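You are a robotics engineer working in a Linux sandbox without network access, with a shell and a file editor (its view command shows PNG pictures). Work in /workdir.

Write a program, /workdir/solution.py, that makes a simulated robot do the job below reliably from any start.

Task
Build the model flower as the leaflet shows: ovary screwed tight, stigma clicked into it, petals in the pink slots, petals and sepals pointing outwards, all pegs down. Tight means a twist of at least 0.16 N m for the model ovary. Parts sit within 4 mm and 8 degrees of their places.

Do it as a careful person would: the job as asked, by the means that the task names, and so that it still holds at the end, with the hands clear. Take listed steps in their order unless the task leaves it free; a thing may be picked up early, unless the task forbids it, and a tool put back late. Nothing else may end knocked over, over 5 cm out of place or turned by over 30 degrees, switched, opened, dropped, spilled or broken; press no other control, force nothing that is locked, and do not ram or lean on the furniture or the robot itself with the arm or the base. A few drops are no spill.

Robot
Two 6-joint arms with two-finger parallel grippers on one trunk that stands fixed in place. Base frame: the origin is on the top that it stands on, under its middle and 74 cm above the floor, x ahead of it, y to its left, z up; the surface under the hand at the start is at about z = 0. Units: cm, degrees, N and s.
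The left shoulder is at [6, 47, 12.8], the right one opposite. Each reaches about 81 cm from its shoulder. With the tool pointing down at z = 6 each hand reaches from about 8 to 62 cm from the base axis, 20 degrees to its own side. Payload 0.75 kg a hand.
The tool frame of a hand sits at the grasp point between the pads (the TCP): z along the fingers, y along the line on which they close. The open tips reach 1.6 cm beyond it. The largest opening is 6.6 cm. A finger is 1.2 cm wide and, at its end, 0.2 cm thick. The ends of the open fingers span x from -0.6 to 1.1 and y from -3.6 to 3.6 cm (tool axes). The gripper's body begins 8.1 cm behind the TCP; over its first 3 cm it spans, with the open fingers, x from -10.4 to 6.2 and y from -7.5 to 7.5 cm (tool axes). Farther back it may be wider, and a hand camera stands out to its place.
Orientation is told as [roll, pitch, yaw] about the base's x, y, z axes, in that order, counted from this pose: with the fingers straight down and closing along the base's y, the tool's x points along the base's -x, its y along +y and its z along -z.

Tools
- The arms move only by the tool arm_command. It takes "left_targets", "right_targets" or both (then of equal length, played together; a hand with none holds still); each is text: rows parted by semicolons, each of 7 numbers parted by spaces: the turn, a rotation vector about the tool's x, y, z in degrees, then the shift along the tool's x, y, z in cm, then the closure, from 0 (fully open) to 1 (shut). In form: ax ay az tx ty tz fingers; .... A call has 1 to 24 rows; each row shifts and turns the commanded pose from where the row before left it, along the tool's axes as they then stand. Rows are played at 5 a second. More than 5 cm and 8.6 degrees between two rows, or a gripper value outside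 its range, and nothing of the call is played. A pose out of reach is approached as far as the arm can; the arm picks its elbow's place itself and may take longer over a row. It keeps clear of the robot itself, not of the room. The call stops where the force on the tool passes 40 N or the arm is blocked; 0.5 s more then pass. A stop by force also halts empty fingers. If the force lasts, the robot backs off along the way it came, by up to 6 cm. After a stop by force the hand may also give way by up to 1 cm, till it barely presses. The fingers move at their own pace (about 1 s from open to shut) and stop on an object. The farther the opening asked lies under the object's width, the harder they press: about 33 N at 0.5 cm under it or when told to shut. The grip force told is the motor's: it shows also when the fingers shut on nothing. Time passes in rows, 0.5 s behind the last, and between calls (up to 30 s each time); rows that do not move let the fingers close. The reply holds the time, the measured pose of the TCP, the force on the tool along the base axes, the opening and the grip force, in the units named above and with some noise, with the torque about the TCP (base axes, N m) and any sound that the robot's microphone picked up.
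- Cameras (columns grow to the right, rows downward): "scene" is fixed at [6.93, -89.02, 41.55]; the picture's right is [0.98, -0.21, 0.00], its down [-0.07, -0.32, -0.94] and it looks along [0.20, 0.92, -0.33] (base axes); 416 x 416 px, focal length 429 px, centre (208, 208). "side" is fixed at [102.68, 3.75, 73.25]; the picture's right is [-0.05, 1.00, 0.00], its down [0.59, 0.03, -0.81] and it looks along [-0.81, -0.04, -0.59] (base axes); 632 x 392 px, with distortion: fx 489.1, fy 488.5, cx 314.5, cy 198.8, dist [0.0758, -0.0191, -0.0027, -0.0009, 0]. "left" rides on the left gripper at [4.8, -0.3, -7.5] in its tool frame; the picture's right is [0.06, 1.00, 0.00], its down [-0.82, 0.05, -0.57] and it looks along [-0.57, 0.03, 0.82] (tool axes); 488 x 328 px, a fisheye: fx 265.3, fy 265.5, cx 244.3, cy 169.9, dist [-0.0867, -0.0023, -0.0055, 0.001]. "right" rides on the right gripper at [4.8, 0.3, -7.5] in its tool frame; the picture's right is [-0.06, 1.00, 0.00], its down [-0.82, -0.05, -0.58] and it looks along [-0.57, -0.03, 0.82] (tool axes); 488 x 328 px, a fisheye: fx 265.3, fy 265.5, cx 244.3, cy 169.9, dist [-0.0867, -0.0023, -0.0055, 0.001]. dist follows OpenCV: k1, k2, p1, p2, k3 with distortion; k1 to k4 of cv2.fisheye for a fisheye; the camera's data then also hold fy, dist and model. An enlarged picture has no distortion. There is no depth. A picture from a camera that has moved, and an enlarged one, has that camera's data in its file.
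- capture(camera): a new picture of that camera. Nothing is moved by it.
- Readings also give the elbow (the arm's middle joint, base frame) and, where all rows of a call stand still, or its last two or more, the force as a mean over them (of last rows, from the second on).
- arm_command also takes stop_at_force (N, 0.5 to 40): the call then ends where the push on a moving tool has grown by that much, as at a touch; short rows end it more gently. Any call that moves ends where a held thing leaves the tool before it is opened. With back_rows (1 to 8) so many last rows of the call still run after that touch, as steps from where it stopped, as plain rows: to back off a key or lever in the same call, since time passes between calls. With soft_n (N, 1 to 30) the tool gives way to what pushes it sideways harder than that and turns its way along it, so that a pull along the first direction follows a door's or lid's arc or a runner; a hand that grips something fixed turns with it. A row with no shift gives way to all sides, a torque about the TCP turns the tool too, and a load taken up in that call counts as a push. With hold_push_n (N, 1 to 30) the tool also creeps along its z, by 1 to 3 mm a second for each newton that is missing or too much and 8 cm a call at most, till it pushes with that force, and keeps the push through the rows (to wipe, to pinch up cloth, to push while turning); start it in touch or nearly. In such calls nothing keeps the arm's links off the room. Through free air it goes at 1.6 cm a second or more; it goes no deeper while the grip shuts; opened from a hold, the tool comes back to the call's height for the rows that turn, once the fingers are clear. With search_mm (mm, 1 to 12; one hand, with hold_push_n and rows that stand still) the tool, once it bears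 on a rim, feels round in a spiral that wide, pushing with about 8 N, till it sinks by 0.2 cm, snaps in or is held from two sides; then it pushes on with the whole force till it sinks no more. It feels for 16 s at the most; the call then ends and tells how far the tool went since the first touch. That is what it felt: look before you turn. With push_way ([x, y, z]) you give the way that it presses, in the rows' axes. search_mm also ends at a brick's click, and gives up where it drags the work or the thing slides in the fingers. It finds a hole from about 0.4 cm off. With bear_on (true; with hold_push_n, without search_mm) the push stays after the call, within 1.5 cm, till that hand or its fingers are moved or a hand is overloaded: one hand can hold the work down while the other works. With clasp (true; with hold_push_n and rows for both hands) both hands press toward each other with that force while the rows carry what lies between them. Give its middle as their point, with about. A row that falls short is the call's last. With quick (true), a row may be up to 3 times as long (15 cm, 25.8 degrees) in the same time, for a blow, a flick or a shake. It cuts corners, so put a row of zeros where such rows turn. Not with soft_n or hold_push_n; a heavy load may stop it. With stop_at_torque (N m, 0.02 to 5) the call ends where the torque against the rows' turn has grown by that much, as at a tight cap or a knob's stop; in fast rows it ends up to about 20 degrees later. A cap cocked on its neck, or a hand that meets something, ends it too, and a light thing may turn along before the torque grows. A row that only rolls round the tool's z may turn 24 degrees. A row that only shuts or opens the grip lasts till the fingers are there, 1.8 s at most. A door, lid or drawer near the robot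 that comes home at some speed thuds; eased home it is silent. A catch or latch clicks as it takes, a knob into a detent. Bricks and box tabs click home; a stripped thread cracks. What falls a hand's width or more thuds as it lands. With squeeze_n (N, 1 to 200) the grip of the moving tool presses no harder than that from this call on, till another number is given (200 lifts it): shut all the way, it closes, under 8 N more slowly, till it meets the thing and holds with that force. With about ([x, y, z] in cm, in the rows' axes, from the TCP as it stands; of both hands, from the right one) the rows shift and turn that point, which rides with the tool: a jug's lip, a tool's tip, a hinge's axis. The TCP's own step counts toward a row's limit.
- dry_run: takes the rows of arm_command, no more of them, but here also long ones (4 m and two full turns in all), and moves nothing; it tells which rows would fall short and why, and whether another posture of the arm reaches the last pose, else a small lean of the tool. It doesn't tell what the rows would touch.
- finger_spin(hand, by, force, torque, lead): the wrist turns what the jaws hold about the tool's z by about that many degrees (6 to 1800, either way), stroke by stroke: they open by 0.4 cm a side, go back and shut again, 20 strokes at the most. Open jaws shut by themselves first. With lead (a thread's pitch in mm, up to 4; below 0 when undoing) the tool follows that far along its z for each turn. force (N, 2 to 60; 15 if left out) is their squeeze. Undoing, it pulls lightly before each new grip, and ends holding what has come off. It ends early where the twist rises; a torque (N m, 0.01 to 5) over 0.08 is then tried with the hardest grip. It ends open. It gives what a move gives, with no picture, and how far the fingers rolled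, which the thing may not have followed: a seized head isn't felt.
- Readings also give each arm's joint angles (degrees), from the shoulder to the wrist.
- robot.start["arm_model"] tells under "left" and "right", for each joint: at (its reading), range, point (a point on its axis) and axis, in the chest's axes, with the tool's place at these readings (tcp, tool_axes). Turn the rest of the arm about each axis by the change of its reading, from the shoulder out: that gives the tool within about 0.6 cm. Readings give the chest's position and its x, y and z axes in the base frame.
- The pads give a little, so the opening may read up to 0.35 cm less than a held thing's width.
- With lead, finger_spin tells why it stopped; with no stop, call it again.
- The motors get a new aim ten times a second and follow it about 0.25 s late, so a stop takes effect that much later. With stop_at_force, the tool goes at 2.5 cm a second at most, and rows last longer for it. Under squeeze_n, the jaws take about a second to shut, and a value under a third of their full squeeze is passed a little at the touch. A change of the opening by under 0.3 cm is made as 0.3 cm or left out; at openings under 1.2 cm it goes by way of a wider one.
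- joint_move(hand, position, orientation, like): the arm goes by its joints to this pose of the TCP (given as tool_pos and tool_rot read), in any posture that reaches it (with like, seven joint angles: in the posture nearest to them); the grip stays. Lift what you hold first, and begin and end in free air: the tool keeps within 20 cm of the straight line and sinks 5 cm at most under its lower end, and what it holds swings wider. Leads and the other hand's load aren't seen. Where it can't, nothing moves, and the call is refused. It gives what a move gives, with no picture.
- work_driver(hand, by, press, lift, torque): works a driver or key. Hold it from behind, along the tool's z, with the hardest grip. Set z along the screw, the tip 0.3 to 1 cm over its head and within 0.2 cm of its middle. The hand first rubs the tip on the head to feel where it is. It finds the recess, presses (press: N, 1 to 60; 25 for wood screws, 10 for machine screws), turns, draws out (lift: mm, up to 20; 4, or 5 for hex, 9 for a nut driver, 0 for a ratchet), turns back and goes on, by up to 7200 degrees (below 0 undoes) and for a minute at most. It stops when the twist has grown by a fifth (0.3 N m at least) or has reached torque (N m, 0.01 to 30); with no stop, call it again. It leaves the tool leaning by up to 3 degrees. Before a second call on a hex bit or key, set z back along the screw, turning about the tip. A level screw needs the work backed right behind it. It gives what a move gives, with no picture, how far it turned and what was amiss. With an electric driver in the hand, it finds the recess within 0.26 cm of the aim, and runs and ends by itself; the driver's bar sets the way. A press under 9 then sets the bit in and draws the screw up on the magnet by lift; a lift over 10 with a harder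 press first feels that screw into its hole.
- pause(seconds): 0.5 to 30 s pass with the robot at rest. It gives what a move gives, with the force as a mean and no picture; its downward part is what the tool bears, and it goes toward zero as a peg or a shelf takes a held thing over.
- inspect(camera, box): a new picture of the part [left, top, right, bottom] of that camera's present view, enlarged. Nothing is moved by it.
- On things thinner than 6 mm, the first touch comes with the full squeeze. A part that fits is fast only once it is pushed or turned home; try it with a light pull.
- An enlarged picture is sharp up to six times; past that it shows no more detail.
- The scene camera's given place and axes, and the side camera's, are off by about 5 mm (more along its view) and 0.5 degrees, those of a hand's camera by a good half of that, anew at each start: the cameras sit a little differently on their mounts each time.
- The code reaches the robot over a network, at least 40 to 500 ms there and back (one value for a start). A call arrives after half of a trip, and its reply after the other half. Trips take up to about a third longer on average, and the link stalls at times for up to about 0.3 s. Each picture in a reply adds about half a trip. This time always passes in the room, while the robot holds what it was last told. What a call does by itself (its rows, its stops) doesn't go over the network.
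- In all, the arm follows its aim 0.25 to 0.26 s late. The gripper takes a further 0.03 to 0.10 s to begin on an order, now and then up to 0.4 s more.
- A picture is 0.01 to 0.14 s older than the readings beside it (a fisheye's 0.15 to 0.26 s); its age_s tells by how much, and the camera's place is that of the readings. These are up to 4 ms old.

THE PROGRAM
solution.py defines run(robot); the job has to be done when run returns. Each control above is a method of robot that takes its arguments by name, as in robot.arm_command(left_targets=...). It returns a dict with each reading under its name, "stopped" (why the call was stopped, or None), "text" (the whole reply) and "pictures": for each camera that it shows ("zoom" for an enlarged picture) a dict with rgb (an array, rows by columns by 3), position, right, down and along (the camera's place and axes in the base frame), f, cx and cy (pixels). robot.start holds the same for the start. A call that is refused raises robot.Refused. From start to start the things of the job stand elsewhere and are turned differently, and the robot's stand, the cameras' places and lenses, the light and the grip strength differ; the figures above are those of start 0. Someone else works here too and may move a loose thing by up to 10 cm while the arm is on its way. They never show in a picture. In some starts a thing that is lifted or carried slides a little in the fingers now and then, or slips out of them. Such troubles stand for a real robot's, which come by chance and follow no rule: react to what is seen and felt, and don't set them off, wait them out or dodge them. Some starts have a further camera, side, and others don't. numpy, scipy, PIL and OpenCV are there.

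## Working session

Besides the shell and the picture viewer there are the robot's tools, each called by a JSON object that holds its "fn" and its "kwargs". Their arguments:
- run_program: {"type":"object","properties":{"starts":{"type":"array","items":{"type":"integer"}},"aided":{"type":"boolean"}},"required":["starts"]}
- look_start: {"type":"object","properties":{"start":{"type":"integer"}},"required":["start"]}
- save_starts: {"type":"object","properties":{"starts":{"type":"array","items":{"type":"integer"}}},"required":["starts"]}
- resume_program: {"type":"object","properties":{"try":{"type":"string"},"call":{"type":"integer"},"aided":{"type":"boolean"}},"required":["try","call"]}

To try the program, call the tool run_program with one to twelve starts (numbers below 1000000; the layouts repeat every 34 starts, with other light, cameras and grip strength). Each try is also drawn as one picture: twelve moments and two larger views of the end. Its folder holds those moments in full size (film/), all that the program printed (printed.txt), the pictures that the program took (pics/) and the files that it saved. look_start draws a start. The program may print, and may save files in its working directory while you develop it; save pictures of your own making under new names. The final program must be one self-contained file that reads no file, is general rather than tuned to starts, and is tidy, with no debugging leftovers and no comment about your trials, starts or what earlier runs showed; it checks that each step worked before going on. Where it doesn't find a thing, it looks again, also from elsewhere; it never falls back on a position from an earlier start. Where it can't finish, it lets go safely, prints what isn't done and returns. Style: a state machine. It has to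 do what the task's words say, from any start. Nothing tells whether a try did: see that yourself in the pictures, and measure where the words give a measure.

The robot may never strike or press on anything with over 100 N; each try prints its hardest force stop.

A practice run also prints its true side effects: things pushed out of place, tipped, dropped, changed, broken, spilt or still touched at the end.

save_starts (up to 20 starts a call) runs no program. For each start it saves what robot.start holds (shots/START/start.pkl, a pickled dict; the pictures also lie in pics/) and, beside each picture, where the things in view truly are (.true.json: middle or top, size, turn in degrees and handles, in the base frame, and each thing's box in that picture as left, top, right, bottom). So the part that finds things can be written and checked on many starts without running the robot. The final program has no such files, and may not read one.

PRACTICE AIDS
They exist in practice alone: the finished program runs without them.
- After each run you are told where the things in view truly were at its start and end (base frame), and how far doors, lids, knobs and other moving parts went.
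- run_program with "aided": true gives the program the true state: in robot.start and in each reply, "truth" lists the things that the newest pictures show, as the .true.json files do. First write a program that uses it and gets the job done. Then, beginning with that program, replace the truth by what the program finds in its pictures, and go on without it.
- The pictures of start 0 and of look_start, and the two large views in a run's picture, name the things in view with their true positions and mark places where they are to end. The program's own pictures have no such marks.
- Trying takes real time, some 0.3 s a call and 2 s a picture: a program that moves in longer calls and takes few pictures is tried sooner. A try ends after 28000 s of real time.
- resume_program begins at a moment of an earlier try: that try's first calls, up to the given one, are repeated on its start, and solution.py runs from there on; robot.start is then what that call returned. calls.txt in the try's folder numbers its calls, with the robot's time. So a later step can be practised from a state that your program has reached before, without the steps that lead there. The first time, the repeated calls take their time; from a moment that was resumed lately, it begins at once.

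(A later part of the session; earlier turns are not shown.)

```bash
cd /workdir; cat runs/020_start10/log.txt | grep -v "trim [01] True" | cut -c1-150
```

```text
[3 505]     sight_stand pic 1 q 0.90 seen 0.49 n1 [-0.01 -0.02 -0.04 -0.03 -0.11 -0.08]
[3 505]     sight_fitted stigma True pic 1 q 0.79 seen 1.00 n1 [-0.07 -0.05  0.27  0.41 -0.41  0.04]
[3 505] PRESS
[5 506]     sight_stand pic 2 q 0.89 seen 0.48 n1 [ 0.02  0.01  0.03  0.01 -0.09 -0.05]
[5 506]     sight_fitted stigma True pic 2 q 0.87 seen 1.00 n1 [-0.05 -0.06  0.28  0.3  -0.77 -0.01]
[10 513] push [1.3, 1.8, 1.4] [-0.11 -0.05  7.1 ] 0.96
[11 514] push [-0.4, -1.9, -0.1] [-0.09 -0.06  7.09] 0.96
[12 515] push [-3.7, -5.8, 0.8] [-0.09 -0.08  7.08] 0.96
[13 516] push [-2.5, -6.0, 4.9] [-0.07 -0.04  7.07] 0.96
[14 517] push [1.3, 2.6, 13.9] [0.02 0.08 7.03] 0.93
[15 518] push [-1.8, -4.7, 9.3] [0.01 0.05 7.02] 0.93
[16 519] push [-0.9, -0.9, 13.4] [0.02 0.05 6.99] 0.91
[17 520] push [-1.0, -2.1, 14.0] [0.03 0.06 6.98] 0.91
[18 521] SOUND heard: snap
[18 521] push [1.4, 1.5, 18.9] [0.05 0.06 6.89] 0.91
[21 525] CHOOSE
[21 525] FETCH stamen [ 44.8 -28.1   4.8] [-0.  0.  1.] right 0/10 0.46 
[23 529]     sight_part pic 3 q 0.99 seen 0.92 n1 [-0.21 -0.2  -0.27 -0.78 -0.37 -1.46]
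[27 535]     opening 1.14
[27 535] CARRY
[28 535]     sight_held pic 4 q 0.99 seen 0.85 n1 [ 0.   -0.01 -0.17  0.5   0.12 -0.26]
[28 535] INSERT
[30 539]     sight_stand pic 5 q 0.76 seen 0.17 n1 [ 0.06 -0.05 -0.09  0.04 -0.03  0.  ]
[30 539]     sight_held pic 5 q 0.94 seen 0.77 n1 [-0.03  0.01  0.07  0.13  0.12 -0.01]
[30 539] ALIGN
[32 542]     sight_held pic 6 q 0.97 seen 0.80 n1 [ 0.03 -0.01 -0.03 -0.14 -0.18  0.  ]
[32 542]     sight_stand pic 6 q 0.85 seen 0.33 n1 [-0.1   0.04 -0.02  0.28 -0.18  0.09]
[36 545]     trim 4 True [-0.18 -0.1  -0.73 -0.14  0.32  0.14] -> [ 0.08 -0.01  0.05  0.84 -0.67  0.14]
[36 545] SEAT
[37 547] stamen seated 1.25
[38 549] ALIGN
[39 549]     sight_held pic 7 q 0.93 seen 0.83 n1 [ 0.01 -0.   -0.02 -0.09  0.07  0.  ]
[39 549]     sight_stand pic 7 q 0.80 seen 0.31 n1 [-0.   -0.01  0.01  0.21 -0.11 -0.01]
[41 551]     trim 2 True [ 0.12  0.02 -1.85 -0.57  0.37  0.14] -> [ 0.04  0.04 -0.02  0.82 -0.23  0.39]
[41 551] SEAT
[42 552] stamen seated 1.48
[43 555] ALIGN
[44 555]     sight_held pic 8 q 0.97 seen 0.82 n1 [-0.01  0.    0.02 -0.06  0.03 -0.01]
[44 555]     sight_stand pic 8 q 0.79 seen 0.31 n1 [ 0.04  0.01 -0.02  0.1  -0.12 -0.04]
[46 557]     trim 2 True [ 0.01  0.21 -1.99 -0.79  0.65  0.58] -> [-0.01 -0.05  0.3   0.7  -0.44  0.73]
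[46 557] SEAT
[47 559] stamen seated 1.32
[48 562] ALIGN
[49 562]     sight_held pic 9 q 0.98 seen 0.81 n1 [ 0.    0.   -0.01 -0.26  1.37  0.1 ]
[49 562]     sight_stand pic 9 q 0.85 seen 0.30 n1 [-0.06 -0.02  0.02 -0.04 -0.02  0.04]
[54 566]     trim 5 True [-0.23 -0.05 -1.62  0.38  0.25  0.9 ] -> [-0.01 -0.07  0.26  1.37 -0.64  0.77]
[54 566] SEAT
[55 567] stamen seated 1.89
[56 569] ALIGN
[57 569]     sight_held pic 10 q 0.98 seen 0.78 n1 [-0.03 -0.    0.07  0.2   0.04 -0.05]
[57 569]     sight_stand pic 10 q 0.89 seen 0.28 n1 [ 0.05 -0.03  0.01 -0.03  0.   -0.1 ]
[60 572]     trim 3 True [ 0.12 -0.26 -2.68 -1.58  1.13  0.56] -> [ 0.03  0.05  0.28  1.61  0.11 -0.  ]
[60 572] SEAT
[63 576] stamen seated 0.47
[65 579] VERIFY
[66 579]     sight_stand pic 11 q 0.87 seen 0.38 n1 [-0.01  0.04 -0.01 -0.01  0.28  0.14]
[66 579]     sight_fitted stamen True pic 11 q 0.95 seen 0.93 n1 [-0.05 -0.05  0.22  0.24 -1.24  0.47]
[66 579] CHOOSE
[66 579] FETCH stamen [ 43.1 -43.1   4.8] [0. 0. 1.] right 0/20 0.33 
[68 584]     sight_part pic 12 q 0.98 seen 0.93 n1 [-0.3  -0.07 -0.21 -0.49  1.42  2.13]
[73 590]     trim 2 True [-0.24 -0.22 -0.   -0.08  0.23 -0.04] -> [-0.11 -0.07 -0.11 -0.7  -0.37  0.07]
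[75 593]     opening 1.11
[75 593] CARRY
[76 593]     sight_held pic 13 q 0.96 seen 0.90 n1 [ 0.09 -0.01 -0.29 -0.05 -3.02  0.49]
[76 593] INSERT
[78 596]     sight_stand pic 14 q 0.83 seen 0.46 n1 [ 0.   -0.16 -0.03 -0.21  0.04 -0.13]
[78 596]     sight_held pic 14 q 0.92 seen 0.87 n1 [ 0.03  0.   -0.05 -0.03 -0.13  0.01]
[78 596] ALIGN
[80 599]     sight_held pic 15 q 0.88 seen 0.89 n1 [-0.01 -0.   -0.03 -0.11 -0.11  0.01]
[80 599]     sight_stand pic 15 q 0.82 seen 0.39 n1 [-0.03  0.08  0.07  0.13 -0.05 -0.03]
[81 600] SEAT
[82 602] stamen seated 0.35
[84 605] VERIFY
[85 605]     sight_stand pic 16 q 0.91 seen 0.40 n1 [-0.    0.04  0.06  0.31  0.05  0.26]
[85 605]     sight_fitted stamen True pic 16 q 0.89 seen 0.94 n1 [-0.05  0.01  0.07 -0.8   1.   -2.82]
[85 605] CHOOSE
[85 605] FETCH stamen [ 43.7 -38.1   4.8] [0. 0. 1.] right 0/0 0.06 
[87 609]     sight_part pic 17 q 1.00 seen 1.00 n1 [-0.24 -0.11 -0.26 -0.31 -0.04 -0.3 ]
[91 615]     opening 1.15
[91 615] CARRY
[92 615]     sight_held pic 18 q 1.00 seen 0.81 n1 [ 0.02 -0.01 -0.05 -0.05  0.23 -0.04]
[92 615] INSERT
[94 618]     sight_stand pic 19 q 0.85 seen 0.35 n1 [ 0.12 -0.05 -0.11 -0.14 -0.1  -0.29]
[94 618]     sight_held pic 19 q 0.94 seen 0.77 n1 [-0.02  0.    0.04 -0.09  0.09  0.01]
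[94 618] ALIGN
[96 620]     sight_held pic 20 q 0.99 seen 0.78 n1 [ 0.01 -0.   -0.02  0.03 -0.12 -0.  ]
[96 620]     sight_stand pic 20 q 0.81 seen 0.28 n1 [-0.12  0.07  0.03 -0.12 -0.    0.2 ]
[100 624]     trim 4 True [-0.27  0.19 -0.23  0.1   0.05  0.12] -> [ 0.02 -0.05  0.02  0.01 -0.68 -0.38]
[100 624] SEAT
[101 626] stamen seated -0.02
[103 629] VERIFY
[104 629]     sight_stand pic 21 q 0.76 seen 0.32 n1 [ 0.03  0.01  0.04 -0.02 -0.09 -0.07]
[104 629]     sight_fitted stamen True pic 21 q 0.91 seen 0.98 n1 [0.   0.02 0.15 0.24 0.72 0.86]
[104 629] CHOOSE
[104 629] FETCH stamen [ 45.5 -23.1   4.8] [0. 0. 1.] right 0/0 0.06 
[106 632]     sight_part pic 22 q 1.00 seen 1.00 n1 [-0.29 -0.16 -0.18 -0.27  0.09  0.59]
[110 638]     opening 1.15
[110 638] CARRY
[111 638]     sight_held pic 23 q 0.99 seen 0.84 n1 [ 0.03 -0.01 -0.02  0.28  0.41  0.09]
[111 638] INSERT
[113 642]     sight_stand pic 24 q 0.89 seen 0.41 n1 [-0.06  0.01 -0.04  0.08  0.03  0.11]
[113 642]     sight_held pic 24 q 0.97 seen 0.78 n1 [-0.01  0.    0.   -0.06  0.04 -0.  ]
[113 642] ALIGN
[115 644]     sight_held pic 25 q 0.99 seen 0.79 n1 [ 0.02  0.   -0.03 -0.01 -0.16 -0.01]
[115 644]     sight_stand pic 25 q 0.87 seen 0.38 n1 [-0.04  0.04  0.03  0.01 -0.05 -0.13]
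[118 647]     trim 3 True [-0.15  0.   -0.49 -0.04  0.33  0.1 ] -> [-0.   -0.02 -0.04  0.19 -0.01 -0.22]
[118 647] SEAT
[119 649] stamen seated -0.03
[121 652] VERIFY
[122 652]     sight_stand pic 26 q 0.88 seen 0.46 n1 [ 0.04 -0.01  0.01  0.19 -0.05 -0.01]
[122 652]     sight_fitted stamen True pic 26 q 0.93 seen 0.96 n1 [-0.07 -0.01  0.21  0.47 -1.06 -0.68]
[122 652] CHOOSE
[122 652] FETCH stamen [ 44.2 -33.1   4.8] [-0.  0.  1.] right 0/10 0.09 
[124 655]     sight_part pic 27 q 1.00 seen 0.95 n1 [-0.15 -0.16 -0.21 -0.91 -0.4   0.44]
[129 662]     opening 1.13
[129 662] CARRY
[130 662]     sight_held pic 28 q 0.98 seen 0.81 n1 [ 0.11 -0.01 -0.04  0.67  0.09 -0.07]
[130 662] INSERT
[132 667]     sight_stand pic 29 q 0.83 seen 0.38 n1 [ 0.1   0.06 -0.16 -0.01 -0.02  0.16]
[132 667]     sight_held pic 29 q 0.95 seen 0.78 n1 [-0.04  0.    0.1   0.02  0.17  0.01]
[132 667] ALIGN
[134 669]     sight_held pic 30 q 0.94 seen 0.79 n1 [ 0.05 -0.01 -0.13 -0.2  -0.14  0.05]
[134 669]     sight_stand pic 30 q 0.81 seen 0.31 n1 [-0.08 -0.06  0.14 -0.41 -0.02 -0.26]
[140 675]     trim 6 True [-0.17  0.   -0.41 -0.26 -0.14  0.36] -> [ 0.06  0.01 -0.06 -0.82 -0.19 -0.09]
[140 675] SEAT
[141 678] stamen seated 0.03
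[143 681] VERIFY
[144 681]     sight_stand pic 31 q 0.88 seen 0.33 n1 [ 0.02 -0.01  0.04 -0.21  0.11 -0.01]
[144 681]     sight_fitted stamen True pic 31 q 0.95 seen 0.94 n1 [-0.04  0.03  0.07  0.61  0.96  1.26]
[144 681] CHOOSE
[144 681] INSPECT
[148 689]     sight_stand pic 32 q 0.92 seen 0.34 n1 [-0.07 -0.12 -0.02  0.06  0.1   0.06]
[150 691]     sight_stand pic 33 q 0.88 seen 0.35 n1 [ 0.03  0.07 -0.01  0.15  0.1  -0.11]
[152 694]     sight_stand pic 34 q 0.96 seen 0.31 n1 [-0.02  0.03  0.04  0.03 -0.31  0.1 ]
[154 698]     sight_stand pic 35 q 0.87 seen 0.39 n1 [ 0.04 -0.06 -0.01  0.23 -0.03  0.23]
[156 701]     sight_stand pic 36 q 0.78 seen 0.32 n1 [ 0.01 -0.01 -0.02 -0.01  0.26 -0.2 ]
[156 701]     sight_fitted ovary True pic 36 q 0.97 seen 0.70 n1 [ 0.04  0.04  0.11 -0.06 -0.14  0.12]
[156 701]     sight_fitted sepal True pic 36 q 0.94 seen 0.71 n1 [-0.    0.    0.08  0.73  2.06 -0.04]
[156 701]     sight_fitted sepal True pic 36 q 0.88 seen 0.75 n1 [-0.   -0.    0.08 -0.86  2.59  0.15]
[156 701]     sight_fitted sepal True pic 36 q 0.95 seen 0.87 n1 [0.03 0.01 0.05 0.15 3.07 0.02]
[156 701]     sight_fitted sepal True pic 36 q 0.95 seen 0.90 n1 [ 0.02 -0.03  0.03 -1.07  2.93  0.15]
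[156 701]     sight_fitted sepal True pic 36 q 0.90 seen 0.83 n1 [ 0.   -0.02  0.06  0.77  2.45  0.1 ]
[156 701]     sight_fitted petal True pic 36 q 0.89 seen 0.55 n1 [-0.    0.02  0.09 -0.5   2.18  0.26]
[156 701]     sight_fitted petal True pic 36 q 0.92 seen 0.59 n1 [-0.    0.03  0.07  1.12  3.79  0.18]
[156 701]     sight_fitted petal True pic 36 q 0.89 seen 0.61 n1 [ 0.04  0.05  0.14 -0.05  3.56  0.04]
[156 701]     sight_fitted petal True pic 36 q 0.86 seen 0.53 n1 [ 0.01 -0.01  0.1   1.27  2.4  -0.1 ]
[156 701]     sight_fitted petal True pic 36 q 0.89 seen 0.59 n1 [ 0.03 -0.01  0.09 -0.39  2.84  0.17]
[156 701]     sight_fitted stigma True pic 36 q 0.85 seen 0.96 n1 [ 0.04  0.03  0.12 -0.26  0.19  0.24]
[156 701]     sight_fitted stamen True pic 36 q 0.91 seen 0.84 n1 [-0.04 -0.   -0.09 -0.32  0.47  2.11]
[156 701]     sight_fitted stamen True pic 36 q 0.96 seen 0.94 n1 [-0.06  0.01 -0.09  0.25  0.56 -5.88]
[156 701]     sight_fitted stamen True pic 36 q 0.95 seen 0.92 n1 [-0.02  0.04 -0.08  0.58 -0.04  2.03]
[156 701]     sight_fitted stamen True pic 36 q 0.94 seen 0.75 n1 [-0.06 -0.02 -0.04  0.05 -0.38 -0.91]
[156 701]     sight_fitted stamen True pic 36 q 0.94 seen 0.76 n1 [-0.02  0.01 -0.06 -0.59 -0.23 -0.04]
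[156 701]   fitted Counter({'sepal': 5, 'petal': 5, 'stamen': 5, 'ovary': 1, 'stigma': 1}) loose []
[156 701] CHOOSE
[156 701] FINISH
[157 706] the flower is built
[157 706]   fitted Counter({'sepal': 5, 'petal': 5, 'stamen': 5, 'ovary': 1, 'stigma': 1}) loose []
[157 706] END
```

```bash
cd /workdir && wc -l src/*.py && cat dev/build.sh && cat dev/e7.py && cat dev/hook.py
```

```text
  149 src/a_geom.py
   93 src/b_shapes.py
   52 src/c_parts.py
  362 src/d_vision.py
  241 src/e_arm.py
  255 src/f_scene.py
  219 src/g_plan.py
  582 src/h_job.py
 1953 total
#!/bin/bash
# build.sh            -> final program;  build.sh dev/x.py -> with hook and snippet
cd /workdir
if [ -n "$1" ]; then cat src/*.py dev/hook.py "$@" > solution.py; else cat src/*.py > solution.py; fi
python3 -c "import ast;ast.parse(open('solution.py').read())" && wc -l solution.py
def STOP(job,state): return _R.t>1500


# ---- development hook (not part of the final program)
import glob, pickle as _pickle, time as _time, base64 as _b64, traceback as _tb
np.set_printoptions(precision=2, suppress=True, linewidth=170)
_log = open('log.txt', 'w')
def L(*a):
    print(f"[{_R.n} {_R.t:.0f}]", *[round(float(x), 2) if isinstance(x, (float, np.floating)) else x for x in a], file=_log, flush=True)
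class Rec:
    def __init__(s, robot):
        global _R; _R = s
        s._r = robot; s.start = robot.start; s.Refused = robot.Refused; s.truth = robot.start.get('truth')
        s._f = open('calls.pkl', 'wb'); _pickle.dump(robot.start, s._f); s.t = 0; s.n = 0; s.npic = 0
    def __getattr__(s, name):
        def call(**kw):
            s.n += 1
            try: o = getattr(s._r, name)(**kw)
            except s.Refused as e:
                _pickle.dump((name, kw, str(e)), s._f); s._f.flush(); raise
            _pickle.dump((name, kw, o), s._f); s._f.flush(); s.t = o.get('t', s.t); s.truth = o.get('truth', s.truth)
            s.npic += name in ('capture', 'inspect')
            txt = o.get('text', '')
            for line in txt.splitlines():
                if 'sound' in line.lower() or 'heard' in line.lower(): L('SOUND', line)
            if o.get('stopped'): L('STOPPED', o['stopped'])
            return o
        return call
def _overlay(v, things, others=(), text=''):
    im = np.clip(v.image, 0, 255).astype(np.uint8)[..., ::-1].copy(); hid = v.triangles([*others, *v.blockers])
    for S, T in things:
        o = Outline(v, S, T, hid, 240, True)
        if len(o.spots) < 3: continue
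        d, c = find_edges(v, o.spots, o.normals, o.tints, 2, o.outer)
        for s, cc, ou in zip(o.spots, c, o.outer):
            cv2.circle(im, tuple(np.round(s * 4).astype(int).tolist()), 3, ((255, 255, 255) if cc > .08 else (0, 0, 255)) if ou else (255, 200, 0), -1, cv2.LINE_AA, 2)
    cv2.putText(im, text, (4, 16), 0, .5, (0, 255, 255)); return im
_last = {}
_Fit_init = Fit.__init__
def _fit_init(s, shapes, guess, views, reach, doubt=(1, 1, 1, 20, 20, 20), others=(), riders=(), *a, **k):
    _Fit_init(s, shapes, guess, views, reach, doubt, others, riders, *a, **k); _last['fits'] = _last.get('fits', [])[-12:] + [(s, guess, others, list(views[0].blockers) if views else [])]
Fit.__init__ = _fit_init
def _sight(name):
    f = getattr(Job, name)
    def g(s, *a, **k):
        _last['fits'] = []; o = f(s, *a, **k)
        if _last['fits']:
            fit, guess, others, blockers = max(_last['fits'], key=lambda x: x[0].quality); v = fit.views[0]
            L('   ', name, *([a[0].kind.name, o] if name == 'sight_fitted' else []), 'pic', _R.npic, f'q {fit.quality:.2f} seen {fit.seen:.2f} n{len(_last["fits"])}', untwist(inv(_last['fits'][0][1] @ fit.pivot) @ fit.pose @ fit.pivot))
            keep = v.blockers; v.blockers = blockers
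            cv2.imwrite(f'o{_R.npic:03d}_{name[6:]}{len(glob.glob("o%03d_%s*" % (_R.npic, name[6:]))) or ""}.jpg', _overlay(v, [(S, fit.pose) for S in fit.shapes], [*others, *((S, fit.pose @ T) for S, T in fit.riders)], f'{_R.npic} {name} {fit.quality:.2f}')); v.blockers = keep
        return o
    setattr(Job, name, g)
for _n in dir(Job):
    if _n.startswith('sight_'): _sight(_n)
_trim = Arm.trim
def _trim2(s, T, point, bounds, *a, **k):
    n = _R.n; e = s.miss(s.joints, T, point); o = _trim(s, T, point, bounds, *a, **k)
    L('    trim', _R.n - n, o, e, '->', s.miss(s.joints, T, point)); return o
Arm.trim = _trim2
def _gname(g): return f"{azimuth(g.tool[:3,1])-90:.0f}/{angle_between(g.tool[:3,2],-EZ):.0f}"
def _dump(job):
    K = lambda p: (p.kind.name, p.pose, p.failures, p.moves)
    d = dict(arms={a.hand: {k: v for k, v in a.__dict__.items() if k not in ('robot', 'reply', 'lens')} for a in job.arms}, lens={a.hand: {k: (v if k != 'rgb' else v.shape) for k, v in a.lens.items()} for a in job.arms},
             scene=(job.scene.stand, job.scene.leaflet, job.scene.boards, [K(p) for p in job.scene.loose], [K(p) for p in job.scene.fitted]),
             job={k: v for k, v in job.__dict__.items() if k not in ('robot', 'arms', 'scene', 'arm', 'parked', 'plan', 'visits', 'abandoned')}, arm=job.arm.hand, parked=[a.hand for a in job.parked], n=_R.n)
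    for a in d['arms'].values(): a['chain'] = dict(a['chain'].__dict__)
    p = job.plan
    d['plan'] = p and (K(p.part), p.pick.arm.hand, p.part.kind.grasps.index(p.pick.grasp), p.pick.tool, None if p.seat is None else [s is p.seat for s in p.part.kind.seats].index(True), p.spot, p.place)
    return d
def _load(robot, d):
    job = Job.__new__(Job); job.robot = robot; job.arms = []; job.__dict__.update(misses=0, tight=True, clicked=False, inspected=False, drags=[.09])
    for h in HANDS:
        a = Arm.__new__(Arm); a.heard = ''; a.reply = robot.start; a.__dict__.update(d['arms'][h]); c = Chain.__new__(Chain); c.__dict__.update(a.chain); a.chain = c
        a.robot = robot; a.lens = dict(d['lens'][h]); a.lens['rgb'] = np.zeros(a.lens['rgb'], np.uint8); job.arms.append(a)
    def P(t): p = Part(KINDS[t[0]], t[1]); p.failures, p.moves = t[2:]; return p
    A = {a.hand: a for a in job.arms}; sc = job.scene = Scene(job.arms); sc.stand, sc.leaflet, sc.boards = d['scene'][:3]; sc.loose = [P(t) for t in d['scene'][3]]; sc.fitted = [P(t) for t in d['scene'][4]]
    job.__dict__.update(d['job']); job.arm = A[d['arm']]; job.parked = {A[h] for h in d['parked']}; job.visits = collections.Counter(); job.abandoned = set(); job.plan = None
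    if d['plan']:
        t, h, g, tool, seat, spot = d['plan'][:6]; part = next((p for p in sc.loose + sc.fitted if p.kind.name == t[0] and np.allclose(p.pose, t[1])), None) or P(t)
        job.plan = Plan(0, part, Move(0, A[h], part.kind.grasps[g], tool), None if seat is None else part.kind.seats[seat], spot); job.plan.place = d['plan'][6] if len(d['plan']) > 6 else tool @ (np.eye(4) if job.held is None else job.held)
    return job
def STOP(job, state): return False
def drive(job, state):
    sf = open('states.pkl', 'wb')
    while state is not None and not STOP(job, state):
        name = state.__name__; _pickle.dump((name, _dump(job)), sf); sf.flush(); t0 = _time.process_time()
        L(name.upper(), *([job.plan.part.kind.name, job.plan.part.centre.round(1), job.plan.part.pose[2, :3].round(1), job.plan.pick.arm.hand, _gname(job.plan.pick.grasp), job.plan.cost, 'RELAY' if job.plan.seat is None else ''] if name == 'fetch' else []))
        state = job.step(state)
        if name in ('inspect', 'finish'): L('  fitted', collections.Counter(p.kind.name for p in job.scene.fitted), 'loose', [(p.kind.name, p.centre.round(1)) for p in job.scene.loose])
        if _time.process_time() - t0 > 4: L('  cpu', _time.process_time() - t0)
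        if name == 'calibrate': L('  cal', job.scene.stand is not None and untwist(job.scene.stand), *[a.offsets for a in job.arms])
        if name == 'survey': L('  missing', {k.name: job.scene.missing(k) for k in KINDS.values() if job.scene.missing(k)}, 'boards', len(job.scene.boards), 'leaflet', job.scene.leaflet is not None)
        if name == 'fetch': L('    opening', job.arm.opening)
    _pickle.dump((state and state.__name__, _dump(job)), sf); sf.flush(); L('END')
    return state
_print = print
def print(*a, **k):
    if 'file' not in k:
        _print(f"[{_R.n} {_R.t:.0f}]", *a, file=_log, flush=True)
        if str(a[0]).startswith(('not done', 'the flower')): _print(*a)
    else: _print(*a, **k)
RESUME = None
def run(robot):
    robot = Rec(robot)
    try:
        if RESUME is None: job = Job(robot); state = job.calibrate
        else:
            name, d = _pickle.loads(_b64.b64decode(RESUME)); job = _load(robot, d); state = getattr(job, name)
        AFTER(job, drive(job, state))
    except Exception:
        L(_tb.format_exc()); raise
    finally: _print('t', _R.t, 'calls', _R.n, 'pics', _R.npic)
def AFTER(job, state): pass
```

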